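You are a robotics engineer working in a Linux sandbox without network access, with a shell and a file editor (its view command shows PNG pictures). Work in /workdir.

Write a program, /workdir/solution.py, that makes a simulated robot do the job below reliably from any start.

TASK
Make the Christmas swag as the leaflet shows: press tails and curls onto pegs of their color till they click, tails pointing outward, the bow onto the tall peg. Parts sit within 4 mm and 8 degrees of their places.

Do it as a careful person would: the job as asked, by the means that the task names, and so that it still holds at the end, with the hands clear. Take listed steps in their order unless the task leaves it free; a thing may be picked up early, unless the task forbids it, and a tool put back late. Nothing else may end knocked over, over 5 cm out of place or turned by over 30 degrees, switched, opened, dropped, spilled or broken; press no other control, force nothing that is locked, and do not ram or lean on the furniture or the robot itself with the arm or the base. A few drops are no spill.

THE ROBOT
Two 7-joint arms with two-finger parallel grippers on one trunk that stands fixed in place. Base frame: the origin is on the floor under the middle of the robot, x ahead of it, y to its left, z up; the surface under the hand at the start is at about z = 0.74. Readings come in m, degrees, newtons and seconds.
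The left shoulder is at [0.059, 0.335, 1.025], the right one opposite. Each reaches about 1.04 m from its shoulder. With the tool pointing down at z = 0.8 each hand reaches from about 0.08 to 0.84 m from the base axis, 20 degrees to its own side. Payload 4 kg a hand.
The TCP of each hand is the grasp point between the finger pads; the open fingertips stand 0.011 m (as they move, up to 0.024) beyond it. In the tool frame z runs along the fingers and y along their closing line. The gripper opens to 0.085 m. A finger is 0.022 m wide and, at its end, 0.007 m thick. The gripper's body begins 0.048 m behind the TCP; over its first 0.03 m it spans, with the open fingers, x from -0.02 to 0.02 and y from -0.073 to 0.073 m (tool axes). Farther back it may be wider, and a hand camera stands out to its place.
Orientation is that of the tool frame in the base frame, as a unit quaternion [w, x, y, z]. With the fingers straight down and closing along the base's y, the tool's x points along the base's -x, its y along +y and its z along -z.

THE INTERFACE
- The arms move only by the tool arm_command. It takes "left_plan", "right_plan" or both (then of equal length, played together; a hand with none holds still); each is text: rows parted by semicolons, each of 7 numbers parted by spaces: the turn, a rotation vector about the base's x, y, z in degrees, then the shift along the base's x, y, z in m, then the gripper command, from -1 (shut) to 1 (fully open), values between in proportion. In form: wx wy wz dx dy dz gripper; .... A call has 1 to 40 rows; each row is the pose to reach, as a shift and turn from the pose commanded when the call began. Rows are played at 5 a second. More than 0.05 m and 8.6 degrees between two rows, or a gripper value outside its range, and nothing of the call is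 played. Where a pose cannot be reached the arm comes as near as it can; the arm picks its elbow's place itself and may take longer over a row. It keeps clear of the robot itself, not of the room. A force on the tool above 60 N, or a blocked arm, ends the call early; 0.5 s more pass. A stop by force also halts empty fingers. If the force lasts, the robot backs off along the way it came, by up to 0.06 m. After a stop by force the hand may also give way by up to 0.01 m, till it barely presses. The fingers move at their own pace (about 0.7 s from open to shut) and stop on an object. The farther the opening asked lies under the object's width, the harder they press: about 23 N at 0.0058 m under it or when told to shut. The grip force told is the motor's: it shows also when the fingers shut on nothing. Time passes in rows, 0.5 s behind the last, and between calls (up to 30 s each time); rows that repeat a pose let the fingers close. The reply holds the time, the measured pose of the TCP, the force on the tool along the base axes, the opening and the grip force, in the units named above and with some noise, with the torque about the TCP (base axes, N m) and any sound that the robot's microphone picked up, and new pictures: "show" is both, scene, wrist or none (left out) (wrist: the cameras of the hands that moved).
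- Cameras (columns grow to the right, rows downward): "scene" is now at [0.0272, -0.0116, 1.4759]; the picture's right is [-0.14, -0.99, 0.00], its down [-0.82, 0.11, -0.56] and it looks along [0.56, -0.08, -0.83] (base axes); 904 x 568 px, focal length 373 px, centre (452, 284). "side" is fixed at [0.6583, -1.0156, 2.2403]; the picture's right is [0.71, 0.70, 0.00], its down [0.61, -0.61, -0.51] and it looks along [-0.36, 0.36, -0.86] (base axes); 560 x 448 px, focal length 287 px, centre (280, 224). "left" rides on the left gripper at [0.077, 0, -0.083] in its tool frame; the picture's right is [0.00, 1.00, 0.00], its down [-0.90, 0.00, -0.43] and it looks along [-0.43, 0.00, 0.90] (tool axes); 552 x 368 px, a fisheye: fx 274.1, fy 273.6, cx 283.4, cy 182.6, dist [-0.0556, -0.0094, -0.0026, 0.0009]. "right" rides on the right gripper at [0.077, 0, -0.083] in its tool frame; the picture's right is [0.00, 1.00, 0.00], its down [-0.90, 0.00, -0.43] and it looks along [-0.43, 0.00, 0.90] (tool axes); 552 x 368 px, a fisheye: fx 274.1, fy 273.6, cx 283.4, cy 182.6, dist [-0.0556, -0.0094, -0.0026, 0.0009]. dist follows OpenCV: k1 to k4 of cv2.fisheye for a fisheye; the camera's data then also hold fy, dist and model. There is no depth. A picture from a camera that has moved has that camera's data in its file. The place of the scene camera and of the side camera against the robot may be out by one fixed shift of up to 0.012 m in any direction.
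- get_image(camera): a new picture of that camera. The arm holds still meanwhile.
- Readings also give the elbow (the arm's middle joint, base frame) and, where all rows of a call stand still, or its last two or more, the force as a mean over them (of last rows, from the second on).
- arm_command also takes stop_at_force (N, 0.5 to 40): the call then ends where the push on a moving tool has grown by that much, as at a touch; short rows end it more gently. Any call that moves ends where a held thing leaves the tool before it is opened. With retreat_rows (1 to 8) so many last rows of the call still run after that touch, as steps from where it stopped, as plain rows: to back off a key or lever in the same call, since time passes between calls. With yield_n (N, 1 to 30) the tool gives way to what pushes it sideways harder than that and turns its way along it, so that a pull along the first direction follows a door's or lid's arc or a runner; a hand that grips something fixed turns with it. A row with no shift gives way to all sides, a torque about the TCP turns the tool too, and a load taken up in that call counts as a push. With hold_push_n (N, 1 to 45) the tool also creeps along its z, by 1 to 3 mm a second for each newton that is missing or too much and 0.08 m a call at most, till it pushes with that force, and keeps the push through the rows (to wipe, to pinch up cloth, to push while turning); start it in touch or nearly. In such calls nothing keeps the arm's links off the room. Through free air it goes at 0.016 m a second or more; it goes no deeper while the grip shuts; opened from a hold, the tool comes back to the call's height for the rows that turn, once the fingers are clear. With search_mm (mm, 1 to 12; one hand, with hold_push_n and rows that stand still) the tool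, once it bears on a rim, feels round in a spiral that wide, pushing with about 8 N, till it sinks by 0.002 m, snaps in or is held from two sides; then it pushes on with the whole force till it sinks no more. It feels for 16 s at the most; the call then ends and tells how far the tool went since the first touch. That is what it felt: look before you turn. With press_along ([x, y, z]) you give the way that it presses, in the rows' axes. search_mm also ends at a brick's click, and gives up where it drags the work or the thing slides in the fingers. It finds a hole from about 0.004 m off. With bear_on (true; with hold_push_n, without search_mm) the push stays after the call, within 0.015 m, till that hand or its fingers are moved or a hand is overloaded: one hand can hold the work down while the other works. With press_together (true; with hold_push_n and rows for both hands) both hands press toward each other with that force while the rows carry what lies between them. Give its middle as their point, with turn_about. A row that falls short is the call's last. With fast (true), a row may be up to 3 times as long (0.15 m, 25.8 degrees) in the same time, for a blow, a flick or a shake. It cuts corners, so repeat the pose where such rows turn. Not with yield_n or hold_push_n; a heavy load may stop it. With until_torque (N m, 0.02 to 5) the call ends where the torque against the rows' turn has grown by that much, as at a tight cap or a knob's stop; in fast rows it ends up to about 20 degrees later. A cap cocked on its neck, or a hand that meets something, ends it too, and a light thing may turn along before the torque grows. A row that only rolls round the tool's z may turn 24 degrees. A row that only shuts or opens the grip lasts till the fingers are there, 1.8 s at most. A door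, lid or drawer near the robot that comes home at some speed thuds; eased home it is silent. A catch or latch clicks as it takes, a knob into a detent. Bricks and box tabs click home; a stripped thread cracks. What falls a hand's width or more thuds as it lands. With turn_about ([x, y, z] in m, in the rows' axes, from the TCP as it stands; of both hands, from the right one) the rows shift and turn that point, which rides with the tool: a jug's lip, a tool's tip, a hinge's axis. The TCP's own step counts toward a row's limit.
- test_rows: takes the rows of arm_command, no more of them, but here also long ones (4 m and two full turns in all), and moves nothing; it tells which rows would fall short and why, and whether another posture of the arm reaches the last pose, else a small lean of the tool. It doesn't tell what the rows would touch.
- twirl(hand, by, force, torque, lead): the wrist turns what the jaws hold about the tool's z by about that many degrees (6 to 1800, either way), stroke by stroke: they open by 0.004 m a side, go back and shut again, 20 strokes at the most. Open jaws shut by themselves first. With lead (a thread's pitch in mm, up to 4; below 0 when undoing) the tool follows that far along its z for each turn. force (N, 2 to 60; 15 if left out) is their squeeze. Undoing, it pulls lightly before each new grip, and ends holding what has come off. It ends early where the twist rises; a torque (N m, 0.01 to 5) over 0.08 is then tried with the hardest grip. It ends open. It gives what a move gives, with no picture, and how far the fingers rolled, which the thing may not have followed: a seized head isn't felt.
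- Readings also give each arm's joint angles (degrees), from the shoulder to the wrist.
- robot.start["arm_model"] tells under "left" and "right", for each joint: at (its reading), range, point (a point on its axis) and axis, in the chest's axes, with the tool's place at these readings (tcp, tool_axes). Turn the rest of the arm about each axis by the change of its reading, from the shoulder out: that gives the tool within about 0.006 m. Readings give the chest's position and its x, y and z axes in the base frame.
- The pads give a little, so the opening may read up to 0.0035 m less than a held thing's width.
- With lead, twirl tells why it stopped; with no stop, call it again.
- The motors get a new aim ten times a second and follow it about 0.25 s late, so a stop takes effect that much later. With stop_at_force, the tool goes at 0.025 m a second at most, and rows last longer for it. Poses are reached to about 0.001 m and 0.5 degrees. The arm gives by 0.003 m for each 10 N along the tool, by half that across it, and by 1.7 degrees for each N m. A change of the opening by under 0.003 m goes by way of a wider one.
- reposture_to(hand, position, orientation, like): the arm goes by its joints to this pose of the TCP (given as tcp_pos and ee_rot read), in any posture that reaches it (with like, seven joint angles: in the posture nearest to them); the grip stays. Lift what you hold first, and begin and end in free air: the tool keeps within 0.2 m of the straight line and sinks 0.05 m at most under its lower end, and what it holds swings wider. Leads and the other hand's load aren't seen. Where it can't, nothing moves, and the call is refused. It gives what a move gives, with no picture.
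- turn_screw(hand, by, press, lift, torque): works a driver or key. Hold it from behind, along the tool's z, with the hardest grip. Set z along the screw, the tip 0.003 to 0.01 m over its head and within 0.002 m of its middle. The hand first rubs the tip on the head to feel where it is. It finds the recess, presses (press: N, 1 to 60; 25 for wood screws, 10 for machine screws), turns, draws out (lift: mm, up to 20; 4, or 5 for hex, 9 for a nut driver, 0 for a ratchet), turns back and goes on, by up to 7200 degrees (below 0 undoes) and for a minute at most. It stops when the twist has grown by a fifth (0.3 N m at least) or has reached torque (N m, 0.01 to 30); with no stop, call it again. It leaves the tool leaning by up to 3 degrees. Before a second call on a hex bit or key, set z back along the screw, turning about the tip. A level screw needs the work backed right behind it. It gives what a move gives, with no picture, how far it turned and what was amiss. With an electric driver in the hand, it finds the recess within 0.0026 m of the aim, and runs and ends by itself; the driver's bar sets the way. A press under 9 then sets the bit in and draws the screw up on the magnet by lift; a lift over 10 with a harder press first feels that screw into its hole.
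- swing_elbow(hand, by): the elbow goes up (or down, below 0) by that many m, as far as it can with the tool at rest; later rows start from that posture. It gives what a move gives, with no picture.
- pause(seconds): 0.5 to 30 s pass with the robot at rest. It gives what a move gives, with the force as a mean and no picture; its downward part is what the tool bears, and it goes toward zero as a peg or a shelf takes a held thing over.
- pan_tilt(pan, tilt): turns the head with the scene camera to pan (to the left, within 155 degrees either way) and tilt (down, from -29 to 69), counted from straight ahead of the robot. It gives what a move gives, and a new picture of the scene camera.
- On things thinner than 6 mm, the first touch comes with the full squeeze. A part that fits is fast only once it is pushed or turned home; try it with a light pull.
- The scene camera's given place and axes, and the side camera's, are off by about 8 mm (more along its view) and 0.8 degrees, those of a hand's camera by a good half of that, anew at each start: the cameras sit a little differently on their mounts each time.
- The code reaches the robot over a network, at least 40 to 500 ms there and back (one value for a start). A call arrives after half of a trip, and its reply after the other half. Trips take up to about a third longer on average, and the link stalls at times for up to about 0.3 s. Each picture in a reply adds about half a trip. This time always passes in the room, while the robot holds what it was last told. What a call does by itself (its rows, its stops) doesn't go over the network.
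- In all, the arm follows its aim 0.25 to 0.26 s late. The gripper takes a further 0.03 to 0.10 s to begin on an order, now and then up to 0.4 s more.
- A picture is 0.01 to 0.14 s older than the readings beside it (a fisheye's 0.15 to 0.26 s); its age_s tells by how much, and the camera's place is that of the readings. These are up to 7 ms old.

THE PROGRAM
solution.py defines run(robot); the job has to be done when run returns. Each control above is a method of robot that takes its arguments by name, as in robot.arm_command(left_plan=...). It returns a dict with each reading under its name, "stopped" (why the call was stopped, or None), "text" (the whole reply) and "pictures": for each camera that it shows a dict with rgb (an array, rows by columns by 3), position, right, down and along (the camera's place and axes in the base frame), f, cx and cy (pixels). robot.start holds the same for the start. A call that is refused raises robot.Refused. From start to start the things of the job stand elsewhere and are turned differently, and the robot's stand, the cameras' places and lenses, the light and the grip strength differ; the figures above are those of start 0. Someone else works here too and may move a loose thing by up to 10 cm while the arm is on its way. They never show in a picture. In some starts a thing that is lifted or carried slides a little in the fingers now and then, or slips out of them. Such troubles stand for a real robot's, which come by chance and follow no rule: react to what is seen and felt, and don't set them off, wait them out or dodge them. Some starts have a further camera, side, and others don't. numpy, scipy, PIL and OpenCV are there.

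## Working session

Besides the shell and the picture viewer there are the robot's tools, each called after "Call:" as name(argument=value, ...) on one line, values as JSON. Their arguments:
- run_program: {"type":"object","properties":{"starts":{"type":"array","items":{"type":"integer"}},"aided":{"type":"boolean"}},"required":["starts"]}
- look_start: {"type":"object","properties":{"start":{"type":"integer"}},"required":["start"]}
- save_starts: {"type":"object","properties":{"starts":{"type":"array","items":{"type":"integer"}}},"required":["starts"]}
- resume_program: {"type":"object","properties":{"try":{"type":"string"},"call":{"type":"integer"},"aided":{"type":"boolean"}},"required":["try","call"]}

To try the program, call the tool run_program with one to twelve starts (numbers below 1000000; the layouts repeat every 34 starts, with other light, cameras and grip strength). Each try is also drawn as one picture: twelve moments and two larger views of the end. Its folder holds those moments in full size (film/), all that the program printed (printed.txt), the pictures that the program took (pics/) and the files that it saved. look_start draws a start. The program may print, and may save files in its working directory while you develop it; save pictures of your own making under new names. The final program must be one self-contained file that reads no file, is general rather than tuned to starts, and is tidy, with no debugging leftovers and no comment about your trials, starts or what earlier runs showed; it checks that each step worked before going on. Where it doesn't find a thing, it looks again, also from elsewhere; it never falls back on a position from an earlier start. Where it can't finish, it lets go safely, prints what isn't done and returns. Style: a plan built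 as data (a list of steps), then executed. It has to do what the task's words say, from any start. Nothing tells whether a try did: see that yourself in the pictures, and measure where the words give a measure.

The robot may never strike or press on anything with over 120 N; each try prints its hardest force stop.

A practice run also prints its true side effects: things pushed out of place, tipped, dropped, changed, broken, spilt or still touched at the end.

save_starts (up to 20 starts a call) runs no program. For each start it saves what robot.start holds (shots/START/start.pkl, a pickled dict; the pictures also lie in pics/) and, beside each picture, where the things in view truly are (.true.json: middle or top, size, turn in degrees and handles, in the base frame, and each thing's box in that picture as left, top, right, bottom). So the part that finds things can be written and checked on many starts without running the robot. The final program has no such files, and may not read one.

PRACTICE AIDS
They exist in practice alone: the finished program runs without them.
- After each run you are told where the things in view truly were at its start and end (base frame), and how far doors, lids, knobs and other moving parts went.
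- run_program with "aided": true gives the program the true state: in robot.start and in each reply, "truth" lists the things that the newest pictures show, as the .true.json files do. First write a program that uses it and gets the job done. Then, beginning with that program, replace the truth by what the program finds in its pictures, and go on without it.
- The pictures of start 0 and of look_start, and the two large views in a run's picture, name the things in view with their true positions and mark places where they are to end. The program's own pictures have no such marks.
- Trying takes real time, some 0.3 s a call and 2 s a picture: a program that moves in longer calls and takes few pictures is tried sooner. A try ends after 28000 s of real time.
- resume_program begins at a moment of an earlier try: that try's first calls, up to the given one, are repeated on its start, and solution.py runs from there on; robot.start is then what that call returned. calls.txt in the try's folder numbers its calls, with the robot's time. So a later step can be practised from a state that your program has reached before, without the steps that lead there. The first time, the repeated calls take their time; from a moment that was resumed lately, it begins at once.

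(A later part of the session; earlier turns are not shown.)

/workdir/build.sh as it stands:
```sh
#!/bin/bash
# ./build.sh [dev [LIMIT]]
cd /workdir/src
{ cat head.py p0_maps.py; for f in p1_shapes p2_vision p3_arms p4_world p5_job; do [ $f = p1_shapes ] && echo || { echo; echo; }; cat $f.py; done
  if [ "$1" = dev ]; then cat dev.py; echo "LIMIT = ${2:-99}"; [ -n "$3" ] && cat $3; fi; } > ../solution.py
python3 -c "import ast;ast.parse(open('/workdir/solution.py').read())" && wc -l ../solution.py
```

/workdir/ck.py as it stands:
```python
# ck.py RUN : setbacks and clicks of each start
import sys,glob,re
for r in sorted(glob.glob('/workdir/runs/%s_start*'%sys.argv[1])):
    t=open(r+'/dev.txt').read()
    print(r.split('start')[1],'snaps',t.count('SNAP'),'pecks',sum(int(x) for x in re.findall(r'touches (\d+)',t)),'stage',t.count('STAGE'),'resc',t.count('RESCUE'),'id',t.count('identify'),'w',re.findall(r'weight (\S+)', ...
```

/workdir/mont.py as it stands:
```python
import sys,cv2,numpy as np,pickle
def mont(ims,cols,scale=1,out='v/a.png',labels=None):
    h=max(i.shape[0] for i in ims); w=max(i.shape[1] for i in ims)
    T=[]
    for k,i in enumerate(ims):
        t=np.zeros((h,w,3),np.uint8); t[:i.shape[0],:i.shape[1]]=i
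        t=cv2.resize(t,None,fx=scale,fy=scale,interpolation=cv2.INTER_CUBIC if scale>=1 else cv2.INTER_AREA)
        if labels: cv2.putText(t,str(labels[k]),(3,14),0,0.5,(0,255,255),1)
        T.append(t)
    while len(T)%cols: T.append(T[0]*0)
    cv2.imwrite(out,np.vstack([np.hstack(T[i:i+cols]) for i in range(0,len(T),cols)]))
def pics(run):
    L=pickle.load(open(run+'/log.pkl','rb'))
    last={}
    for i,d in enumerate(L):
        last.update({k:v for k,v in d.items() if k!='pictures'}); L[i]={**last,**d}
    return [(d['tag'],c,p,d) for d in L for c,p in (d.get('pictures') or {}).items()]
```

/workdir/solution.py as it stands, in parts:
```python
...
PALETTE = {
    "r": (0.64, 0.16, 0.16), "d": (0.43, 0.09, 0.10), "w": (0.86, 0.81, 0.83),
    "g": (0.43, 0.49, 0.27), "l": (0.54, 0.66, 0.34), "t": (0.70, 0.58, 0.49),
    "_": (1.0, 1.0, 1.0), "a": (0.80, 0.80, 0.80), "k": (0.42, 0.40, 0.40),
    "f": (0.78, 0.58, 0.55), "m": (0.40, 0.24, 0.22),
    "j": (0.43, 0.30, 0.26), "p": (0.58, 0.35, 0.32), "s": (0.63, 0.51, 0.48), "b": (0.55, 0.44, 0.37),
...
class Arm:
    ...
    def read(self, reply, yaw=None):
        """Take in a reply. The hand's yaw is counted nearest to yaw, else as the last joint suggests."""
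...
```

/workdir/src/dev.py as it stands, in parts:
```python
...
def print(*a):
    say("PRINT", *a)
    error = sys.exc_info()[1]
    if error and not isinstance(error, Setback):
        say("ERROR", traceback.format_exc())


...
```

```bash
cd /workdir && python3 - <<'E'
s=open('src/p0_maps.py').read()
open('src/p0_maps.py','w').write('''# ---------------------------------------------------------------- the kit

# The patterns of the tails and the bow from above, and of the leaflet's face. Each letter is a colour of PALETTE.
'''+s)
E
./build.sh; python3 - <<'E'
import ast,re,collections
src=open('/workdir/solution.py').read();t=ast.parse(src)
names=collections.Counter(re.findall(r'[A-Za-z_]\w*',src))
defs=[n.name for n in ast.walk(t) if isinstance(n,(ast.FunctionDef,ast.ClassDef))]
defs+=[x.id for n in t.body if isinstance(n,ast.Assign) for x in ast.walk(n.targets[0]) if isinstance(x,ast.Name)]
defs+=[a.asname or a.name for n in t.body if isinstance(n,(ast.Import,ast.ImportFrom)) for a in n.names]
used=collections.Counter([n.id for n in ast.walk(t) if isinstance(n,ast.Name) and isinstance(n.ctx,ast.Load)]+[n.attr for n in ast.walk(t) if isinstance(n,ast.Attribute) and isinstance(n.ctx,ast.Load)])
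print('unused',[d for d in defs if not used[d]])
print('attrs',{n.attr for n in ast.walk(t) if isinstance(n,ast.Attribute) and isinstance(n.ctx,ast.Store) and not used[n.attr]})
for f in ast.walk(t):
    if isinstance(f,ast.FunctionDef):
        st={n.id for n in ast.walk(f) if isinstance(n,ast.Name) and isinstance(n.ctx,ast.Store)}|{a.arg for a in f.args.args}
        ld={n.id for n in ast.walk(f) if isinstance(n,ast.Name) and isinstance(n.ctx,ast.Load)}
        if st-ld-{'_','self'}: print(f.name,st-ld-{'_','self'})
E
cp -r src src_022; ./build.sh dev 99 ../ex/x17.py
```

```text
2211 ../solution.py
unused ['run', '__init__', '__init__', '__init__', '__init__', '__init__', '__init__', '__init__', '__init__']
attrs set()
2431 ../solution.py
```

Call:
run_program(starts=[0,2,30,17,29,9,5,13,21,11,15,1], aided=true)

```text
start 0: the program ran to its end; ended at 4057 s after 2149 calls; force stops 0; side effects: none; picture: runs/022_start0/film.png
truly, at the start (base frame, m): wire tree frame middle [0.518, -0.076, 0.763], turned -89.0 degrees; dotted ribbon tails middle [0.33, 0.364, 0.757], turned -6.0 degrees; dotted ribbon tails middle [0.332, 0.509, 0.757], turned -93.0 degrees; dotted ribbon tails middle [0.475, 0.369, 0.757], turned -174.0 degrees; dotted ribbon tails middle [0.51, 0.524, 0.757], turned 71.0 degrees; striped ribbon tails middle [0.326, -0.424, 0.757], turned -4.0 degrees; striped ribbon tails middle [0.307, -0.703, 0.757], turned 168.0 degrees; striped ribbon tails middle [0.476, -0.442, 0.757], turned -171.0 degrees; striped ribbon tails middle [0.496, -0.653, 0.757], turned -9.0 degrees; jute curl bundle middle [0.459, 0.248, 0.779], turned -154.0 degrees; jute curl bundle middle [0.638, 0.279, 0.779], turned -62.0 degrees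; jute curl bundle middle [0.576, 0.399, 0.779], turned 96.0 degrees; jute curl bundle middle [0.639, 0.518, 0.779], turned -8.0 degrees; red mesh curl bundle middle [0.595, -0.378, 0.779], turned -108.0 degrees; red mesh curl bundle middle [0.594, -0.53, 0.779], turned -19.0 degrees; red mesh curl bundle middle [0.343, -0.559, 0.779], turned -136.0 degrees
truly, at the end (base frame, m): 
snaps 18 setbacks 14 clock 4056.7 real 4254 cpu 486

start 2: the program ran to its end; ended at 1501 s after 799 calls; force stops 0; side effects: none; picture: runs/022_start2/film.png
truly, at the start (base frame, m): wire tree frame middle [0.419, 0.051, 0.763], turned 76.0 degrees; dotted ribbon tails middle [0.301, 0.51, 0.757], turned 159.0 degrees; dotted ribbon tails middle [0.276, 0.673, 0.757], turned -3.0 degrees; dotted ribbon tails middle [0.566, 0.653, 0.757], turned -93.0 degrees; dotted ribbon tails middle [0.429, 0.677, 0.757], turned -4.0 degrees; striped ribbon tails middle [0.271, -0.331, 0.757], turned -6.0 degrees; striped ribbon tails middle [0.259, -0.498, 0.757], turned -71.0 degrees; striped ribbon tails middle [0.416, -0.353, 0.757], turned 6.0 degrees; striped ribbon tails middle [0.415, -0.507, 0.757], turned 3.0 degrees; jute curl bundle middle [0.626, 0.523, 0.779], turned 122.0 degrees; jute curl bundle middle [0.479, 0.545, 0.779], turned 27.0 degrees; jute curl bundle middle [0.69, 0.429, 0.779], turned -42.0 degrees; jute curl bundle middle [0.801, 0.532, 0.779], turned 7.0 degrees; red mesh curl bundle middle [0.536, -0.313, 0.779], turned -30.0 degrees; red mesh curl bundle middle [0.756, -0.348, 0.779], turned -149.0 degrees; red mesh curl bundle middle [0.556, -0.542, 0.779], turned 75.0 degrees
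truly, at the end (base frame, m): wire tree frame middle [0.415, 0.056, 0.763], turned 77.0 degrees; dotted ribbon tails middle [0.346, 0.202, 0.765], turned 157.0 degrees; dotted ribbon tails middle [0.542, -0.127, 0.765], turned -3.0 degrees; dotted ribbon tails middle [0.542, 0.155, 0.765], turned -4.0 degrees; dotted ribbon tails middle [0.219, -0.051, 0.765], turned 156.0 degrees; striped ribbon tails middle [0.478, 0.325, 0.765], turned 78.0 degrees; striped ribbon tails middle [0.542, 0.0, 0.765], turned -2.0 degrees; striped ribbon tails middle [0.275, 0.061, 0.765], turned 158.0 degrees; striped ribbon tails middle [0.358, -0.187, 0.765], turned -102.0 degrees; jute curl bundle middle [0.422, 0.089, 0.787], turned 76.0 degrees; jute curl bundle middle [0.405, 0.016, 0.787], turned -15.0 degrees; jute curl bundle middle [0.44, 0.162, 0.787], turned -14.0 degrees; jute curl bundle middle [0.455, 0.227, 0.787], turned 76.0 degrees; red mesh curl bundle middle [0.355, 0.069, 0.787], turned -14.0 degrees; red mesh curl bundle middle [0.376, 0.136, 0.787], turned 76.0 degrees; red mesh curl bundle middle [0.324, 0.004, 0.787], turned 76.0 degrees
snaps 19 setbacks 8 clock 1501.0 real 1800 cpu 89

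start 30: the program ran to its end; ended at 1859 s after 926 calls; force stops 0; side effects: none; picture: runs/022_start30/film.png
truly, at the start (base frame, m): wire tree frame middle [0.446, 0.025, 0.763], turned -92.0 degrees; dotted ribbon tails middle [0.239, 0.448, 0.757], turned -5.0 degrees; dotted ribbon tails middle [0.28, 0.645, 0.757], turned 1.0 degrees; dotted ribbon tails middle [0.458, 0.432, 0.757], turned -32.0 degrees; dotted ribbon tails middle [0.435, 0.63, 0.757], turned 0.0 degrees; striped ribbon tails middle [0.258, -0.335, 0.757], turned -3.0 degrees; striped ribbon tails middle [0.255, -0.609, 0.757], turned 91.0 degrees; striped ribbon tails middle [0.408, -0.395, 0.757], turned 0.0 degrees; striped ribbon tails middle [0.447, -0.558, 0.757], turned 166.0 degrees; jute curl bundle middle [0.534, 0.597, 0.779], turned 110.0 degrees; jute curl bundle middle [0.585, 0.485, 0.779], turned 73.0 degrees; jute curl bundle middle [0.784, 0.439, 0.779], turned 179.0 degrees; jute curl bundle middle [0.753, 0.569, 0.779], turned -17.0 degrees; red mesh curl bundle middle [0.366, -0.283, 0.779], turned -62.0 degrees; red mesh curl bundle middle [0.524, -0.295, 0.779], turned -108.0 degrees; red mesh curl bundle middle [0.644, -0.598, 0.779], turned 138.0 degrees
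truly, at the end (base frame, m): wire tree frame middle [0.426, 0.009, 0.763], turned -92.0 degrees; dotted ribbon tails middle [0.32, -0.112, 0.765], turned -172.0 degrees; dotted ribbon tails middle [0.521, -0.121, 0.765], turned -12.0 degrees; dotted ribbon tails middle [0.267, 0.165, 0.765], turned -172.0 degrees; dotted ribbon tails middle [0.598, 0.151, 0.765], turned -12.0 degrees; striped ribbon tails middle [0.29, 0.041, 0.765], turned -173.0 degrees; striped ribbon tails middle [0.563, 0.029, 0.765], turned -13.0 degrees; striped ribbon tails middle [0.437, 0.259, 0.765], turned 87.0 degrees; striped ribbon tails middle [0.414, -0.267, 0.765], turned -93.0 degrees; jute curl bundle middle [0.424, -0.024, 0.787], turned 88.0 degrees; jute curl bundle middle [0.428, 0.051, 0.787], turned 87.0 degrees; jute curl bundle middle [0.418, -0.166, 0.787], turned 87.0 degrees; jute curl bundle middle [0.421, -0.099, 0.787], turned -94.0 degrees; red mesh curl bundle middle [0.505, 0.077, 0.787], turned 176.0 degrees; red mesh curl bundle middle [0.367, -0.057, 0.787], turned -91.0 degrees; red mesh curl bundle middle [0.487, 0.008, 0.787], turned 177.0 degrees
snaps 19 setbacks 9 clock 1858.5 real 2060 cpu 108

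start 17: the program ran to its end; ended at 1523 s after 756 calls; force stops 0; side effects: none; picture: runs/022_start17/film.png
truly, at the start (base frame, m): wire tree frame middle [0.45, -0.032, 0.763], turned -89.0 degrees; dotted ribbon tails middle [0.262, 0.332, 0.757], turned -4.0 degrees; dotted ribbon tails middle [0.278, 0.547, 0.757], turned 2.0 degrees; dotted ribbon tails middle [0.418, 0.366, 0.757], turned -1.0 degrees; dotted ribbon tails middle [0.409, 0.527, 0.757], turned 4.0 degrees; striped ribbon tails middle [0.256, -0.461, 0.757], turned 52.0 degrees; striped ribbon tails middle [0.252, -0.662, 0.757], turned 3.0 degrees; striped ribbon tails middle [0.412, -0.504, 0.757], turned 1.0 degrees; striped ribbon tails middle [0.415, -0.66, 0.757], turned -6.0 degrees; jute curl bundle middle [0.708, 0.226, 0.779], turned 3.0 degrees; jute curl bundle middle [0.513, 0.544, 0.779], turned -172.0 degrees; jute curl bundle middle [0.535, 0.281, 0.779], turned -151.0 degrees; jute curl bundle middle [0.614, 0.314, 0.779], turned 177.0 degrees; red mesh curl bundle middle [0.513, -0.445, 0.779], turned -161.0 degrees; red mesh curl bundle middle [0.54, -0.535, 0.779], turned -147.0 degrees; red mesh curl bundle middle [0.598, -0.426, 0.779], turned -52.0 degrees
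truly, at the end (base frame, m): wire tree frame middle [0.409, -0.033, 0.763], turned -88.0 degrees; dotted ribbon tails middle [0.312, -0.162, 0.765], turned -167.0 degrees; dotted ribbon tails middle [0.514, -0.155, 0.765], turned -8.0 degrees; dotted ribbon tails middle [0.239, 0.11, 0.765], turned -167.0 degrees; dotted ribbon tails middle [0.57, 0.121, 0.765], turned -8.0 degrees; striped ribbon tails middle [0.418, -0.309, 0.765], turned -87.0 degrees; striped ribbon tails middle [0.4, 0.217, 0.765], turned 93.0 degrees; striped ribbon tails middle [0.272, -0.012, 0.765], turned -166.0 degrees; striped ribbon tails middle [0.545, -0.001, 0.765], turned -7.0 degrees; jute curl bundle middle [0.415, -0.208, 0.787], turned -179.0 degrees; jute curl bundle middle [0.413, -0.141, 0.787], turned 92.0 degrees; jute curl bundle middle [0.41, -0.066, 0.787], turned -179.0 degrees; jute curl bundle middle [0.408, 0.009, 0.787], turned -178.0 degrees; red mesh curl bundle middle [0.467, -0.099, 0.787], turned -178.0 degrees; red mesh curl bundle middle [0.355, -0.103, 0.787], turned -177.0 degrees; red mesh curl bundle middle [0.47, -0.029, 0.787], turned 2.0 degrees
snaps 19 setbacks 2 clock 1522.6 real 1734 cpu 92

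start 29: the program ran to its end; ended at 2587 s after 1149 calls; force stops 0; side effects: none; picture: runs/022_start29/film.png
truly, at the start (base frame, m): wire tree frame middle [0.517, -0.067, 0.763], turned -89.0 degrees; dotted ribbon tails middle [0.312, 0.305, 0.757], turned -21.0 degrees; dotted ribbon tails middle [0.333, 0.53, 0.757], turned -64.0 degrees; dotted ribbon tails middle [0.487, 0.383, 0.757], turned 1.0 degrees; dotted ribbon tails middle [0.749, 0.486, 0.757], turned 21.0 degrees; striped ribbon tails middle [0.325, -0.41, 0.757], turned 0.0 degrees; striped ribbon tails middle [0.307, -0.638, 0.757], turned 2.0 degrees; striped ribbon tails middle [0.456, -0.502, 0.757], turned 6.0 degrees; striped ribbon tails middle [0.429, -0.674, 0.757], turned -2.0 degrees; jute curl bundle middle [0.593, 0.391, 0.779], turned 51.0 degrees; jute curl bundle middle [0.777, 0.278, 0.779], turned 1.0 degrees; jute curl bundle middle [0.443, 0.237, 0.779], turned -120.0 degrees; jute curl bundle middle [0.607, 0.292, 0.779], turned -68.0 degrees; red mesh curl bundle middle [0.873, -0.558, 0.779], turned -100.0 degrees; red mesh curl bundle middle [0.717, -0.63, 0.779], turned 35.0 degrees; red mesh curl bundle middle [0.584, -0.553, 0.779], turned 91.0 degrees
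truly, at the end (base frame, m): wire tree frame middle [0.505, -0.063, 0.763], turned -87.0 degrees; dotted ribbon tails middle [0.612, -0.185, 0.765], turned -8.0 degrees; dotted ribbon tails middle [0.41, -0.194, 0.765], turned -167.0 degrees; dotted ribbon tails middle [0.664, 0.093, 0.765], turned -7.0 degrees; dotted ribbon tails middle [0.333, 0.078, 0.765], turned -167.0 degrees; striped ribbon tails middle [0.518, -0.34, 0.765], turned -87.0 degrees; striped ribbon tails middle [0.64, -0.032, 0.765], turned -8.0 degrees; striped ribbon tails middle [0.494, 0.186, 0.765], turned 92.0 degrees; striped ribbon tails middle [0.367, -0.044, 0.765], turned -167.0 degrees; jute curl bundle middle [0.506, -0.097, 0.787], turned 2.0 degrees; jute curl bundle middle [0.402, -0.451, 0.765], turned 111.0 degrees; jute curl bundle middle [0.51, -0.172, 0.787], turned -87.0 degrees; jute curl bundle middle [0.503, -0.022, 0.787], turned -89.0 degrees; red mesh curl bundle middle [0.452, -0.135, 0.787], turned 2.0 degrees; red mesh curl bundle middle [0.564, -0.13, 0.787], turned 93.0 degrees; red mesh curl bundle middle [0.578, 0.011, 0.787], turned 92.0 degrees
snaps 18 setbacks 15 clock 2586.8 real 2523 cpu 166

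start 9: the program ran to its end; ended at 2052 s after 999 calls; force stops 0; side effects: none; picture: runs/022_start9/film.png
truly, at the start (base frame, m): wire tree frame middle [0.534, 0.027, 0.763], turned -83.0 degrees; dotted ribbon tails middle [0.32, 0.491, 0.757], turned 92.0 degrees; dotted ribbon tails middle [0.491, 0.385, 0.757], turned -172.0 degrees; dotted ribbon tails middle [0.72, 0.536, 0.757], turned 146.0 degrees; dotted ribbon tails middle [0.488, 0.579, 0.757], turned -23.0 degrees; striped ribbon tails middle [0.261, -0.373, 0.757], turned -42.0 degrees; striped ribbon tails middle [0.313, -0.622, 0.757], turned -90.0 degrees; striped ribbon tails middle [0.51, -0.368, 0.757], turned 47.0 degrees; striped ribbon tails middle [0.459, -0.569, 0.757], turned -3.0 degrees; jute curl bundle middle [0.79, 0.391, 0.779], turned 155.0 degrees; jute curl bundle middle [0.307, 0.351, 0.779], turned -105.0 degrees; jute curl bundle middle [0.777, 0.298, 0.779], turned 11.0 degrees; jute curl bundle middle [0.661, 0.362, 0.779], turned 106.0 degrees; red mesh curl bundle middle [0.657, -0.298, 0.779], turned 90.0 degrees; red mesh curl bundle middle [0.58, -0.543, 0.779], turned -145.0 degrees; red mesh curl bundle middle [0.664, -0.653, 0.779], turned -159.0 degrees
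truly, at the end (base frame, m): wire tree frame middle [0.523, 0.036, 0.763], turned -83.0 degrees; dotted ribbon tails middle [0.34, 0.163, 0.765], turned -163.0 degrees; dotted ribbon tails middle [0.639, -0.076, 0.765], turned -2.0 degrees; dotted ribbon tails middle [0.438, -0.102, 0.765], turned -163.0 degrees; dotted ribbon tails middle [0.668, 0.205, 0.765], turned -3.0 degrees; striped ribbon tails middle [0.384, 0.044, 0.765], turned -162.0 degrees; striped ribbon tails middle [0.655, 0.079, 0.765], turned -2.0 degrees; striped ribbon tails middle [0.491, 0.283, 0.765], turned 98.0 degrees; striped ribbon tails middle [0.611, -0.322, 0.754], turned 168.0 degrees; jute curl bundle middle [0.536, -0.072, 0.787], turned -174.0 degrees; jute curl bundle middle [0.545, -0.138, 0.787], turned -174.0 degrees; jute curl bundle middle [0.527, 0.003, 0.787], turned -174.0 degrees; jute curl bundle middle [0.517, 0.077, 0.787], turned 97.0 degrees; red mesh curl bundle middle [0.438, 0.097, 0.787], turned 7.0 degrees; red mesh curl bundle middle [0.583, 0.045, 0.787], turned -173.0 degrees; red mesh curl bundle middle [0.587, -0.025, 0.787], turned -173.0 degrees
snaps 18 setbacks 15 clock 2051.6 real 2181 cpu 173

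start 5: the program ran to its end; ended at 1523 s after 818 calls; force stops 0; side effects: none; picture: runs/022_start5/film.png
truly, at the start (base frame, m): wire tree frame middle [0.414, -0.117, 0.763], turned 106.0 degrees; dotted ribbon tails middle [0.242, 0.273, 0.757], turned -59.0 degrees; dotted ribbon tails middle [0.263, 0.535, 0.757], turned 30.0 degrees; dotted ribbon tails middle [0.4, 0.311, 0.757], turned 5.0 degrees; dotted ribbon tails middle [0.408, 0.525, 0.757], turned 0.0 degrees; striped ribbon tails middle [0.273, -0.484, 0.757], turned -1.0 degrees; striped ribbon tails middle [0.239, -0.648, 0.757], turned 9.0 degrees; striped ribbon tails middle [0.396, -0.483, 0.757], turned 0.0 degrees; striped ribbon tails middle [0.378, -0.664, 0.757], turned 172.0 degrees; jute curl bundle middle [0.541, 0.357, 0.779], turned 56.0 degrees; jute curl bundle middle [0.656, 0.305, 0.779], turned -176.0 degrees; jute curl bundle middle [0.565, 0.262, 0.779], turned 15.0 degrees; jute curl bundle middle [0.515, 0.56, 0.779], turned 166.0 degrees; red mesh curl bundle middle [0.496, -0.685, 0.779], turned 71.0 degrees; red mesh curl bundle middle [0.535, -0.476, 0.779], turned -109.0 degrees; red mesh curl bundle middle [0.625, -0.495, 0.779], turned 176.0 degrees
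truly, at the end (base frame, m): wire tree frame middle [0.403, -0.115, 0.763], turned 105.0 degrees; dotted ribbon tails middle [0.467, 0.034, 0.765], turned 25.0 degrees; dotted ribbon tails middle [0.273, -0.02, 0.765], turned -174.0 degrees; dotted ribbon tails middle [0.602, -0.214, 0.765], turned 27.0 degrees; dotted ribbon tails middle [0.283, -0.302, 0.765], turned -175.0 degrees; striped ribbon tails middle [0.329, 0.152, 0.765], turned 107.0 degrees; striped ribbon tails middle [0.279, -0.176, 0.765], turned -174.0 degrees; striped ribbon tails middle [0.47, -0.355, 0.765], turned -74.0 degrees; striped ribbon tails middle [0.542, -0.103, 0.765], turned 26.0 degrees; jute curl bundle middle [0.375, -0.01, 0.787], turned 15.0 degrees; jute curl bundle middle [0.395, -0.082, 0.787], turned -165.0 degrees; jute curl bundle middle [0.414, -0.155, 0.787], turned 14.0 degrees; jute curl bundle middle [0.357, 0.055, 0.787], turned 105.0 degrees; red mesh curl bundle middle [0.345, -0.132, 0.787], turned 105.0 degrees; red mesh curl bundle middle [0.463, -0.1, 0.787], turned -75.0 degrees; red mesh curl bundle middle [0.349, -0.204, 0.787], turned -165.0 degrees
snaps 19 setbacks 6 clock 1523.2 real 1823 cpu 115

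start 13: the program ran to its end; ended at 2249 s after 1045 calls; force stops 0; side effects: none; picture: runs/022_start13/film.png
truly, at the start (base frame, m): wire tree frame middle [0.412, -0.022, 0.763], turned -84.0 degrees; dotted ribbon tails middle [0.257, 0.346, 0.757], turned -148.0 degrees; dotted ribbon tails middle [0.313, 0.531, 0.757], turned -18.0 degrees; dotted ribbon tails middle [0.439, 0.332, 0.757], turned -7.0 degrees; dotted ribbon tails middle [0.478, 0.564, 0.757], turned 72.0 degrees; striped ribbon tails middle [0.286, -0.394, 0.757], turned 18.0 degrees; striped ribbon tails middle [0.261, -0.676, 0.757], turned 1.0 degrees; striped ribbon tails middle [0.455, -0.479, 0.757], turned 85.0 degrees; striped ribbon tails middle [0.407, -0.66, 0.757], turned 3.0 degrees; jute curl bundle middle [0.823, 0.356, 0.779], turned -39.0 degrees; jute curl bundle middle [0.574, 0.44, 0.779], turned 112.0 degrees; jute curl bundle middle [0.592, 0.31, 0.779], turned 3.0 degrees; jute curl bundle middle [0.653, 0.568, 0.779], turned 86.0 degrees; red mesh curl bundle middle [0.517, -0.334, 0.779], turned -165.0 degrees; red mesh curl bundle middle [0.603, -0.549, 0.779], turned 44.0 degrees; red mesh curl bundle middle [0.591, -0.701, 0.779], turned -120.0 degrees
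truly, at the end (base frame, m): wire tree frame middle [0.411, -0.022, 0.763], turned -85.0 degrees; dotted ribbon tails middle [0.323, -0.159, 0.765], turned -162.0 degrees; dotted ribbon tails middle [0.523, -0.137, 0.765], turned -4.0 degrees; dotted ribbon tails middle [0.562, 0.142, 0.765], turned -5.0 degrees; dotted ribbon tails middle [0.232, 0.111, 0.765], turned -165.0 degrees; striped ribbon tails middle [0.435, -0.297, 0.765], turned -86.0 degrees; striped ribbon tails middle [0.545, 0.016, 0.765], turned -6.0 degrees; striped ribbon tails middle [0.272, -0.008, 0.765], turned -166.0 degrees; striped ribbon tails middle [0.389, 0.227, 0.765], turned 94.0 degrees; jute curl bundle middle [0.427, -0.197, 0.787], turned -86.0 degrees; jute curl bundle middle [0.414, -0.055, 0.787], turned 94.0 degrees; jute curl bundle middle [0.407, 0.019, 0.787], turned 4.0 degrees; jute curl bundle middle [0.421, -0.13, 0.787], turned 94.0 degrees; red mesh curl bundle middle [0.48, 0.056, 0.787], turned -86.0 degrees; red mesh curl bundle middle [0.329, 0.042, 0.787], turned 5.0 degrees; red mesh curl bundle middle [0.473, -0.085, 0.787], turned -85.0 degrees
snaps 19 setbacks 8 clock 2248.5 real 2316 cpu 135

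start 21: the program ran to its end; ended at 1682 s after 895 calls; force stops 0; side effects: none; picture: runs/022_start21/film.png
truly, at the start (base frame, m): wire tree frame middle [0.533, 0.149, 0.763], turned -92.0 degrees; dotted ribbon tails middle [0.481, 0.486, 0.757], turned 98.0 degrees; dotted ribbon tails middle [0.38, 0.686, 0.757], turned 69.0 degrees; dotted ribbon tails middle [0.751, 0.672, 0.757], turned 9.0 degrees; dotted ribbon tails middle [0.563, 0.657, 0.757], turned -174.0 degrees; striped ribbon tails middle [0.362, -0.349, 0.757], turned 0.0 degrees; striped ribbon tails middle [0.339, -0.508, 0.757], turned 55.0 degrees; striped ribbon tails middle [0.548, -0.309, 0.757], turned -1.0 degrees; striped ribbon tails middle [0.489, -0.515, 0.757], turned -2.0 degrees; jute curl bundle middle [0.289, 0.392, 0.779], turned -125.0 degrees; jute curl bundle middle [0.613, 0.537, 0.779], turned -120.0 degrees; jute curl bundle middle [0.708, 0.496, 0.779], turned -156.0 degrees; jute curl bundle middle [0.919, 0.423, 0.779], turned -127.0 degrees; red mesh curl bundle middle [0.419, -0.179, 0.779], turned 89.0 degrees; red mesh curl bundle middle [0.725, -0.54, 0.779], turned -21.0 degrees; red mesh curl bundle middle [0.613, -0.543, 0.779], turned 25.0 degrees
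truly, at the end (base frame, m): wire tree frame middle [0.532, 0.149, 0.763], turned -92.0 degrees; dotted ribbon tails middle [0.629, 0.02, 0.765], turned -12.0 degrees; dotted ribbon tails middle [0.702, 0.293, 0.765], turned -12.0 degrees; dotted ribbon tails middle [0.427, 0.027, 0.765], turned -172.0 degrees; dotted ribbon tails middle [0.371, 0.304, 0.765], turned -173.0 degrees; striped ribbon tails middle [0.524, -0.127, 0.765], turned -91.0 degrees; striped ribbon tails middle [0.67, 0.171, 0.765], turned -11.0 degrees; striped ribbon tails middle [0.54, 0.399, 0.765], turned 88.0 degrees; striped ribbon tails middle [0.396, 0.179, 0.765], turned -171.0 degrees; jute curl bundle middle [0.529, 0.041, 0.787], turned -92.0 degrees; jute curl bundle middle [0.533, 0.191, 0.787], turned -93.0 degrees; jute curl bundle middle [0.531, 0.116, 0.787], turned 178.0 degrees; jute curl bundle middle [0.527, -0.026, 0.787], turned -94.0 degrees; red mesh curl bundle middle [0.61, 0.218, 0.787], turned 88.0 degrees; red mesh curl bundle middle [0.593, 0.149, 0.787], turned -3.0 degrees; red mesh curl bundle middle [0.471, 0.153, 0.787], turned 87.0 degrees
snaps 19 setbacks 7 clock 1682.2 real 1913 cpu 122

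start 11: the program did not end by itself; ended at 1283 s after 677 calls; force stops 0; side effects: none; picture: runs/022_start11/film.png
truly, at the start (base frame, m): wire tree frame middle [0.448, -0.069, 0.763], turned -89.0 degrees; dotted ribbon tails middle [0.322, 0.355, 0.757], turned 6.0 degrees; dotted ribbon tails middle [0.272, 0.523, 0.757], turned -111.0 degrees; dotted ribbon tails middle [0.545, 0.292, 0.757], turned 8.0 degrees; dotted ribbon tails middle [0.53, 0.556, 0.757], turned -20.0 degrees; striped ribbon tails middle [0.31, -0.429, 0.757], turned -104.0 degrees; striped ribbon tails middle [0.328, -0.607, 0.757], turned 9.0 degrees; striped ribbon tails middle [0.461, -0.505, 0.757], turned -4.0 degrees; striped ribbon tails middle [0.504, -0.665, 0.757], turned 4.0 degrees; jute curl bundle middle [0.58, 0.421, 0.779], turned 67.0 degrees; jute curl bundle middle [0.407, 0.24, 0.779], turned 97.0 degrees; jute curl bundle middle [0.688, 0.382, 0.779], turned -132.0 degrees; jute curl bundle middle [0.78, 0.441, 0.779], turned 43.0 degrees; red mesh curl bundle middle [0.581, -0.424, 0.779], turned 172.0 degrees; red mesh curl bundle middle [0.613, -0.572, 0.779], turned -3.0 degrees; red mesh curl bundle middle [0.491, -0.379, 0.779], turned -73.0 degrees
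truly, at the end (base frame, m): wire tree frame middle [0.445, -0.076, 0.763], turned -90.0 degrees; dotted ribbon tails middle [0.546, -0.202, 0.765], turned -10.0 degrees; dotted ribbon tails middle [0.344, -0.203, 0.765], turned -170.0 degrees; dotted ribbon tails middle [0.61, 0.073, 0.765], turned -10.0 degrees; dotted ribbon tails middle [0.279, 0.072, 0.765], turned -169.0 degrees; striped ribbon tails middle [0.445, -0.353, 0.765], turned -91.0 degrees; striped ribbon tails middle [0.445, 0.173, 0.765], turned 89.0 degrees; striped ribbon tails middle [0.581, -0.051, 0.765], turned -11.0 degrees; striped ribbon tails middle [0.308, -0.05, 0.765], turned -171.0 degrees; jute curl bundle middle [0.445, -0.185, 0.787], turned -2.0 degrees; jute curl bundle middle [0.445, -0.035, 0.787], turned -1.0 degrees; jute curl bundle middle [0.445, -0.11, 0.787], turned 179.0 degrees; jute curl bundle middle [0.445, -0.252, 0.787], turned -90.0 degrees; red mesh curl bundle middle [0.384, -0.075, 0.787], turned -178.0 degrees; red mesh curl bundle middle [0.369, -0.005, 0.787], turned 0.0 degrees; red mesh curl bundle middle [0.521, -0.005, 0.787], turned 179.0 degrees

start 15: the program ran to its end; ended at 4444 s after 2324 calls; force stops 0; side effects: none; picture: runs/022_start15/film.png
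truly, at the start (base frame, m): wire tree frame middle [0.495, 0.081, 0.763], turned -89.0 degrees; dotted ribbon tails middle [0.345, 0.557, 0.757], turned -145.0 degrees; dotted ribbon tails middle [0.354, 0.771, 0.757], turned -57.0 degrees; dotted ribbon tails middle [0.52, 0.575, 0.757], turned 5.0 degrees; dotted ribbon tails middle [0.551, 0.748, 0.757], turned -55.0 degrees; striped ribbon tails middle [0.346, -0.276, 0.757], turned -40.0 degrees; striped ribbon tails middle [0.378, -0.471, 0.757], turned -10.0 degrees; striped ribbon tails middle [0.524, -0.288, 0.757], turned -9.0 degrees; striped ribbon tails middle [0.526, -0.46, 0.757], turned 4.0 degrees; jute curl bundle middle [0.589, 0.448, 0.779], turned -179.0 degrees; jute curl bundle middle [0.68, 0.693, 0.779], turned -175.0 degrees; jute curl bundle middle [0.697, 0.397, 0.779], turned -76.0 degrees; jute curl bundle middle [0.764, 0.603, 0.779], turned -164.0 degrees; red mesh curl bundle middle [0.726, -0.293, 0.779], turned -98.0 degrees; red mesh curl bundle middle [0.749, -0.378, 0.779], turned -114.0 degrees; red mesh curl bundle middle [0.644, -0.463, 0.779], turned 156.0 degrees
truly, at the end (base frame, m): wire tree frame middle [0.532, 0.052, 0.763], turned -99.0 degrees; dotted ribbon tails middle [0.391, 0.224, 0.765], turned -179.0 degrees; dotted ribbon tails middle [0.413, -0.058, 0.765], turned -179.0 degrees; dotted ribbon tails middle [0.719, 0.173, 0.765], turned -19.0 degrees; dotted ribbon tails middle [0.612, -0.088, 0.765], turned -18.0 degrees; striped ribbon tails middle [0.571, 0.298, 0.765], turned 81.0 degrees; striped ribbon tails middle [0.489, -0.222, 0.765], turned -100.0 degrees; striped ribbon tails middle [0.671, 0.056, 0.765], turned -19.0 degrees; striped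 ribbon tails middle [0.401, 0.099, 0.765], turned -180.0 degrees; jute curl bundle middle [0.538, 0.092, 0.787], turned 170.0 degrees; jute curl bundle middle [0.515, -0.056, 0.787], turned 82.0 degrees; jute curl bundle middle [0.527, 0.018, 0.787], turned -99.0 degrees; jute curl bundle middle [0.505, -0.122, 0.787], turned 81.0 degrees; red mesh curl bundle middle [0.468, 0.134, 0.787], turned 170.0 degrees; red mesh curl bundle middle [0.472, 0.062, 0.787], turned -100.0 degrees; red mesh curl bundle middle [0.618, 0.11, 0.787], turned 170.0 degrees
snaps 18 setbacks 10 clock 4443.5 real 4612 cpu 504

start 1: the program ran to its end; ended at 1341 s after 727 calls; force stops 0; side effects: none; picture: runs/022_start1/film.png
truly, at the start (base frame, m): wire tree frame middle [0.482, 0.053, 0.763], turned -88.0 degrees; dotted ribbon tails middle [0.278, 0.39, 0.757], turned 1.0 degrees; dotted ribbon tails middle [0.246, 0.573, 0.757], turned 70.0 degrees; dotted ribbon tails middle [0.408, 0.415, 0.757], turned 0.0 degrees; dotted ribbon tails middle [0.454, 0.573, 0.757], turned -111.0 degrees; striped ribbon tails middle [0.261, -0.444, 0.757], turned 6.0 degrees; striped ribbon tails middle [0.265, -0.602, 0.757], turned -87.0 degrees; striped ribbon tails middle [0.39, -0.466, 0.757], turned -2.0 degrees; striped ribbon tails middle [0.423, -0.626, 0.757], turned 86.0 degrees; jute curl bundle middle [0.585, 0.382, 0.779], turned 147.0 degrees; jute curl bundle middle [0.53, 0.462, 0.779], turned -90.0 degrees; jute curl bundle middle [0.735, 0.395, 0.779], turned 45.0 degrees; jute curl bundle middle [0.602, 0.564, 0.779], turned 48.0 degrees; red mesh curl bundle middle [0.264, -0.156, 0.779], turned -76.0 degrees; red mesh curl bundle middle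 [0.254, -0.257, 0.779], turned 42.0 degrees; red mesh curl bundle middle [0.419, -0.308, 0.779], turned 19.0 degrees
truly, at the end (base frame, m): wire tree frame middle [0.466, 0.048, 0.763], turned -88.0 degrees; dotted ribbon tails middle [0.572, -0.073, 0.765], turned -7.0 degrees; dotted ribbon tails middle [0.295, 0.19, 0.765], turned -168.0 degrees; dotted ribbon tails middle [0.626, 0.204, 0.765], turned -7.0 degrees; dotted ribbon tails middle [0.37, -0.082, 0.765], turned -168.0 degrees; striped ribbon tails middle [0.476, -0.228, 0.765], turned -88.0 degrees; striped ribbon tails middle [0.328, 0.069, 0.765], turned -168.0 degrees; striped ribbon tails middle [0.601, 0.079, 0.765], turned -8.0 degrees; striped ribbon tails middle [0.457, 0.297, 0.765], turned 92.0 degrees; jute curl bundle middle [0.47, -0.06, 0.787], turned 92.0 degrees; jute curl bundle middle [0.464, 0.089, 0.787], turned -88.0 degrees; jute curl bundle middle [0.472, -0.127, 0.787], turned 1.0 degrees; jute curl bundle middle [0.467, 0.015, 0.787], turned 1.0 degrees; red mesh curl bundle middle [0.539, 0.122, 0.787], turned -88.0 degrees; red mesh curl bundle middle [0.412, -0.023, 0.787], turned 92.0 degrees; red mesh curl bundle middle [0.524, -0.018, 0.787], turned 2.0 degrees
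snaps 19 setbacks 3 clock 1340.6 real 1603 cpu 85
```

```bash
cd /workdir; ./build.sh; ls runs/022_start11; cat runs/022_start11/printed.txt | tail -20; tail -12 runs/022_start11/dev.txt | cut -c1-200; tail -3 runs/022_start11/calls.txt | cut -c1-300; python3 ck.py 022 | cut -c1-500
```

```text
2211 ../solution.py
calls.txt
dev.txt
film
film.png
pics
printed.txt
solution.py
1185.0 #623   frame None (0.4458 -0.0907 0.7400 y-90.3 t0) (0.0000 0.0008 -0.0000 y-0.2 t0)
1194.3 #629   SNAP 18 touches 1
1194.3 #629 STEP press a bow onto the tall peg at -0.160, +0.000
1199.8 #632   choose r bow(0.8568 -0.4022 0.7400 y-18.6 t0) s0.93 c8.4 tw [197. 163.] ln 30.0 30.0 STAGE (0.7060 -0.4820 0.7400 y0.0 t0)
1211.0 #639   held w0.0300 (0.0009 -0.0000 -0.0001 y0.3 t1)
1225.8 #645   set down 
1229.3 #647   choose r bow(0.7050 -0.4822 0.7400 y-0.0 t0) s0.93 c0.9 tw [167. 316.] ln -0.0 -0.0 
1241.8 #654   held w0.0303 (0.0003 -0.0000 -0.0008 y-0.0 t1)
1250.4 #658   DROPPED bow [0.479 0.    0.955] 0.0
1250.4 #658 SETBACK the bow slipped out of the fingers
1250.4 #658 PRINT press a bow onto the tall peg at -0.160, +0.000: the bow slipped out of the fingers
1260.0 #663 stock 1 short {}
675 1281.5 s arm_command
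676 1282.3 s arm_command
677 1283.4 s arm_command
0 snaps 18 pecks 24 stage 5 resc 55 id 58 w ['-0.01', '0.14', '0.04', '-0.05', '0.01', '-0.01', '0.16', '0.02', '-0.11', '0.16', '-0.07', '0.19', '0.05', '0.35', '0.06', '0.07', '0.09', '0.14', '0.07', '0.11', '0.21', '0.16', '0.26', '0.02', '0.28', '0.18', '0.03', '-0.0', '0.09', '0.29', '-0.06', '-0.08', '0.22', '0.01', '-0.02', '-0.21', '0.11', '0.14', '0.11', '0.09', '0.15', '0.01', '0.13', '0.31', '0.09', '-0.16', '-0.01', '0.22', '-0.08', '0.09', '0.09', '0.02', '-0.04', '-0.07', '0.1', '0
1 snaps 19 pecks 35 stage 1 resc 1 id 2 w ['0.28']  ['#112 dotted tail has been moved', '#187 dotted tail did not click', '#664 bow slipped out of fingers']
11 snaps 18 pecks 24 stage 4 resc 2 id 2 w []  ['#119 dotted tail has been moved', '#152 fingers met something by dotted tail', '#658 bow slipped out of fingers']
13 snaps 19 pecks 34 stage 9 resc 0 id 9 w ['0.02', '0.13', '0.08', '0.11', '0.22', '0.15', '0.31']  ['#137 dotted tail has been moved', '#496 red curl slipped out of fingers', '#675 red curl slipped out of fingers', '#770 red curl slipped out of fingers', '#842 red curl slipped out of fingers', '#887 red curl slipped out of fingers', '#933 red curl slipped out of fingers', '#976 bow slipped out of fingers']
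15 snaps 18 pecks 22 stage 3 resc 1 id 90 w []  ['#102 dotted tail sits badly in fingers', '#126 dotted tail slipped out of fingers', '#631 bow slipped out of fingers', '#821 no bow is to be found', '#1340 no bow is to be found', '#1552 no bow is to be found', '#1748 no bow is to be found', '#1939 no bow is to be found']
17 snaps 19 pecks 31 stage 3 resc 1 id 5 w ['0.02', '0.12', '-0.06', '0.37']  ['#338 jute curl slipped out of fingers', '#699 bow slipped out of fingers']
2 snaps 19 pecks 30 stage 5 resc 0 id 2 w ['-0.06', '0.14']  ['#172 dotted tail slipped out of fingers', '#188 dotted tail slipped out of fingers', '#231 dotted tail slipped out of fingers', '#327 striped tail slipped out of fingers', '#339 no free way for right hand', '#358 striped tail slipped out of fingers', '#431 striped tail slipped out of fingers', '#773 bow slipped out of fingers']
21 snaps 19 pecks 19 stage 8 resc 1 id 9 w ['0.21', '0.24', '0.06', '0.03', '0.24', '0.41']  ['#394 red curl slipped out of fingers', '#440 red curl slipped out of fingers', '#593 red curl slipped out of fingers', '#680 red curl slipped out of fingers', '#698 red curl slipped out of fingers', '#803 bow slipped out of fingers', '#843 bow slipped out of fingers']
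29 snaps 18 pecks 30 stage 11 resc 8 id 17 w ['-0.04', '0.14', '-0.08', '0.2', '0.25', '0.13', '0.17']  ['#182 fingers did not close on dotted tail a', '#416 jute curl slipped out of fingers', '#438 fingers did not close on jute curl as ', '#506 jute curl slipped out of fingers', '#527 fingers met something by jute curl', '#561 fingers met something by jute curl', '#580 fingers met something by jute curl', '#598 fingers met something by jute curl']
30 snaps 19 pecks 30 stage 6 resc 0 id 6 w ['-0.01', '0.15', '0.22', '-0.43', '-0.07']  ['#185 dotted tail slipped out of fingers', '#230 dotted tail slipped out of fingers', '#273 dotted tail slipped out of fingers', '#318 dotted tail slipped out of fingers', '#338 dotted tail slipped out of fingers', '#435 striped tail slipped out of fingers', '#584 striped tail slipped out of fingers', '#604 striped tail slipped out of fingers']
5 snaps 19 pecks 20 stage 6 resc 1 id 7 w ['0.32', '0.2', '-0.07', '-0.08', '-0.01']  ['#201 striped tail has been moved', '#504 red curl slipped out of fingers', '#599 red curl slipped out of fingers', '#650 red curl slipped out of fingers', '#694 red curl slipped out of fingers', '#792 bow slipped out of fingers']
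9 snaps 18 pecks 25 stage 3 resc 2 id 22 w ['0.01', '0.04', '0.31', '0.02']  ['#224 striped tail slipped out of fingers', '#317 no way to fetch striped tail', '#330 no way to fetch striped tail', '#343 no way to fetch striped tail', '#356 no way to fetch striped tail', '#369 no way to fetch striped tail', '#382 no way to fetch striped tail', '#395 no way to fetch striped tail']
```

```bash
cd /workdir && ls runs/022_start11/pics | tail -16; grep "calibrated\|table \[\| leaflet (" runs/022_start11/dev.txt; cat runs/022_start11/pics/$(ls runs/022_start11/pics | grep json | tail -1); cat t35.py; cat t15.py; cat t3.py | head -20; ls -la --time-style=full-iso runs/022_start11 runs/022_start1 | cut -c1-120; free -g; nproc
```

```text
708_right.json
708_right.png
711_right.json
711_right.png
721_right.json
721_right.png
724_right.json
724_right.png
727_right.json
727_right.png
730_right.json
730_right.png
733_right.json
733_right.png
736_right.json
736_right.png
  47.0 #20 calibrated left [ 1.7 -1.   4.8] [-0.74 -0.1  -0.3 ] (0.4478 -0.0828 0.7400 y-89.3 t0)
  76.8 #36 calibrated right [-1.1  1.5  5.6] [0.03 0.07 0.13] (0.4479 -0.0838 0.7400 y-89.4 t0)
  86.2 #40 leaflet (0.7129 0.0973 0.7400 y-5.1 t0) head (-0.0042 0.0063 0.0000 y0.3 t0)
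  95.6 #44 table [ 0.228      -0.76134426  0.928       0.62865574] leaflet (0.7129 0.0973 0.7400 y-5.1 t0)
{"position": [0.6342, -0.2188, 1.0777], "right": [-0.0506, -0.9987, 0.0055], "down": [-0.9047, 0.0482, 0.4234], "along": [-0.4231, 0.0164, -0.9059], "f": 274.1, "cx": 283.4, "cy": 182.6, "fy": 273.6, "dist": [-0.0556, -0.0094, -0.0026, 0.0009], "model": "fisheye", "age_s": 0.192}# replay identify calls: t35.py RUN_START[:from-to] ...
from ti import *
for a in sys.argv[1:]:
    nm,_,rg=a.partition(':');lo,hi=map(int,rg.split('-')) if rg else (0,9999);run='runs/'+nm.replace('_','_start');L=load(run);done=[]
    for l in open(run+'/dev.txt'):
        m=re.search(r'#(\d+)\s+identify (\[.*?\]) \[(.*?)\](.*)',l)
        if not m or not lo<=int(m[1])<=hi: continue
        n=int(m[1]);pt=np.r_[np.float64(m[3].split()),TABLE_Z+0.025];ks=[k for k in L if k<=n and 'state' in L[k]][-4:]
        sc=scene(run,L,ks[-1]);sc.doubts=[];views=[view_of(run,L,k)[0] for k in ks];names=[x for x in KINDS if x[:3] in eval(m[2])]
        t0=time.time();p=sc.identify(names,pt,views);old=re.findall(r't(\d+)\) s([\d.]+)',m[4])
        tr=[t for t in L[n]['truth'] if p and t['name'][:3]==p.name[:3]];own=(0.0425,0,0.017) if p and p.kind is TAIL else (0,0,0.039)
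        e=min([(np.linalg.norm(carry(p.pose,own)-t['centre'])*1000,t.get('tilt',0)) for t in tr],default=(99,0))
        print(nm,n,'old',*['t%s s%s'%o for o in old[-1:]],'new',p and txt(p),'err %.0f t%d'%e if e[0]<40 else '','%.0fs'%(time.time()-t0),flush=True)
from ti import *
class R: pass
def job_at(name,n):
    run='runs/'+name.replace('_','_start');L=load(run);r=R();r.start=pickle.load(open('shots/%d/start.pkl'%(int(name.split('_')[1])%34),'rb'));job=Job(r)
    k=max(k for k,e in L.items() if k<=n and 'state' in e);job.scene=scene(run,L,k)
    for a in job.arms: a.read(L[n])
    return job,L,run
if __name__=='__main__':
  for nm,n in(('014_0',550),('014_2',429),('014_4',500)):
    job,L,run=job_at(nm,n);sc=job.scene;print([txt(p) for p in sc.loose],len(sc.filled))
    sc.filled=tuple(PEGS[:16])
    for a in job.seats(PEGS[16]):
        c0=np.isfinite(a.costs).sum();a.check(np.arange(len(a.grips)));ok=np.nonzero(np.isfinite(a.costs))[0]
        print(a.arm.name,c0,len(ok),[(stances_of(a.grips[i].pose)[0,3:5].round().tolist(),round(a.costs[i],1)) for i in ok[:6]])
import time,pickle,sys,os
for f in('head','p0_maps','p1_shapes','p2_vision','p3_arms','p4_world','p5_job'):
    if os.path.exists(f'src/{f}.py'): exec(compile(open(f'src/{f}.py').read(),f'src/{f}.py','exec'))
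from mont import *
np.set_printoptions(suppress=True,precision=4,linewidth=160)
C=pickle.load(open('cal8.pkl','rb'));Q=pickle.load(open('cal10.pkl','rb'));C[1,'left'],C[1,'right']=Q['left'],Q['right']
TAB=np.array([[0.18,-0.71],[0.88,0.68]])
def mk(p,s=1,tab=None):
    h=p[1];d=p[3];q=d[h+'_ee_rot'];T=shift(*d[h+'_tcp_pos']);T[:3,:3]=Rotation.from_quat([*q[1:],q[0]]).as_matrix()
    m=C[s,h];v=View(p[2]);v.tool=T;v.hidden=[box_points(b,0.01) for b in hand_boxes(d[h+'_grip_width'])]
    return v.mounted(shift(*m[:3])@turn(*np.degrees(m[3:6])),TAB if tab is None else tab)
NAMES={'dotted':'dotted tail','striped':'striped tail','jute':'jute curl','red':'red curl','bow':'bow'}
def truepose(t):
    T=shift(*t['centre'][:2],t['foot_top_z'][0])@turn(z=t['yaw'])
    return T@shift(-0.0425) if 'tails' in t['name'] else T@shift(0.013,0,0.001) if 'frame' in t['name'] else T
def show(v,items,box=None):
    im=np.clip(v.rgb*200,0,255).astype(np.uint8);syn=np.full_like(im,200)
    for look,T in items:
        P=carry(T,look[:,:3]);o=np.argsort(-np.linalg.norm(P-v.eye,axis=1));uv=np.round(v.project(P[o])).astype(int)
        ok=(uv>=0).all(1)&(uv<im.shape[1::-1]).all(1);syn[uv[ok,1],uv[ok,0]]=np.clip(look[o][ok,3:]*200,0,255)
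runs/022_start1:
total 5688
drwxr-xr-x   4 agent agent    4096 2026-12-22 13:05:15.914423413 +0000 .
drwxr-xr-x 113 agent agent    4096 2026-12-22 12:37:36.998353443 +0000 ..
-rw-r--r--   1 agent agent   17472 1970-01-01 00:00:00.000000000 +0000 calls.txt
-rw-r--r--   1 agent agent   13577 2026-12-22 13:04:20.857456983 +0000 dev.txt
drwxr-xr-x   2 agent agent    4096 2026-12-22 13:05:15.718423405 +0000 film
-rw-r--r--   1 agent agent 1410208 1970-01-01 00:00:00.000000000 +0000 film.png
-rw-r--r--   1 agent agent 4213917 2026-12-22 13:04:20.894938110 +0000 log.pkl
drwxr-xr-x   2 agent agent   20480 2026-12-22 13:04:09.119170457 +0000 pics
-rw-r--r--   1 agent agent      50 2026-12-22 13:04:20.894938110 +0000 printed.txt
-rw-r--r--   1 agent agent  120709 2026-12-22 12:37:37.006995871 +0000 solution.py

runs/022_start11:
total 1724
drwxr-xr-x   4 agent agent    4096 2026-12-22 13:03:02.334417779 +0000 .
drwxr-xr-x 113 agent agent    4096 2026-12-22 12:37:36.998353443 +0000 ..
-rw-r--r--   1 agent agent   16252 1970-01-01 00:00:00.000000000 +0000 calls.txt
-rw-r--r--   1 agent agent   12395 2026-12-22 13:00:26.638411212 +0000 dev.txt
drwxr-xr-x   2 agent agent    4096 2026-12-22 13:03:02.270417776 +0000 film
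-rw-r--r--   1 agent agent 1576212 1970-01-01 00:00:00.000000000 +0000 film.png
drwxr-xr-x   2 agent agent   20480 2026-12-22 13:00:54.704965562 +0000 pics
-rw-r--r--   1 agent agent       0 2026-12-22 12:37:30.630353174 +0000 printed.txt
-rw-r--r--   1 agent agent  120709 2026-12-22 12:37:30.123604267 +0000 solution.py
               total        used        free      shared  buff/cache   available
Mem:               3           0           3           0           0           3
Swap:              0           0           0
2
```

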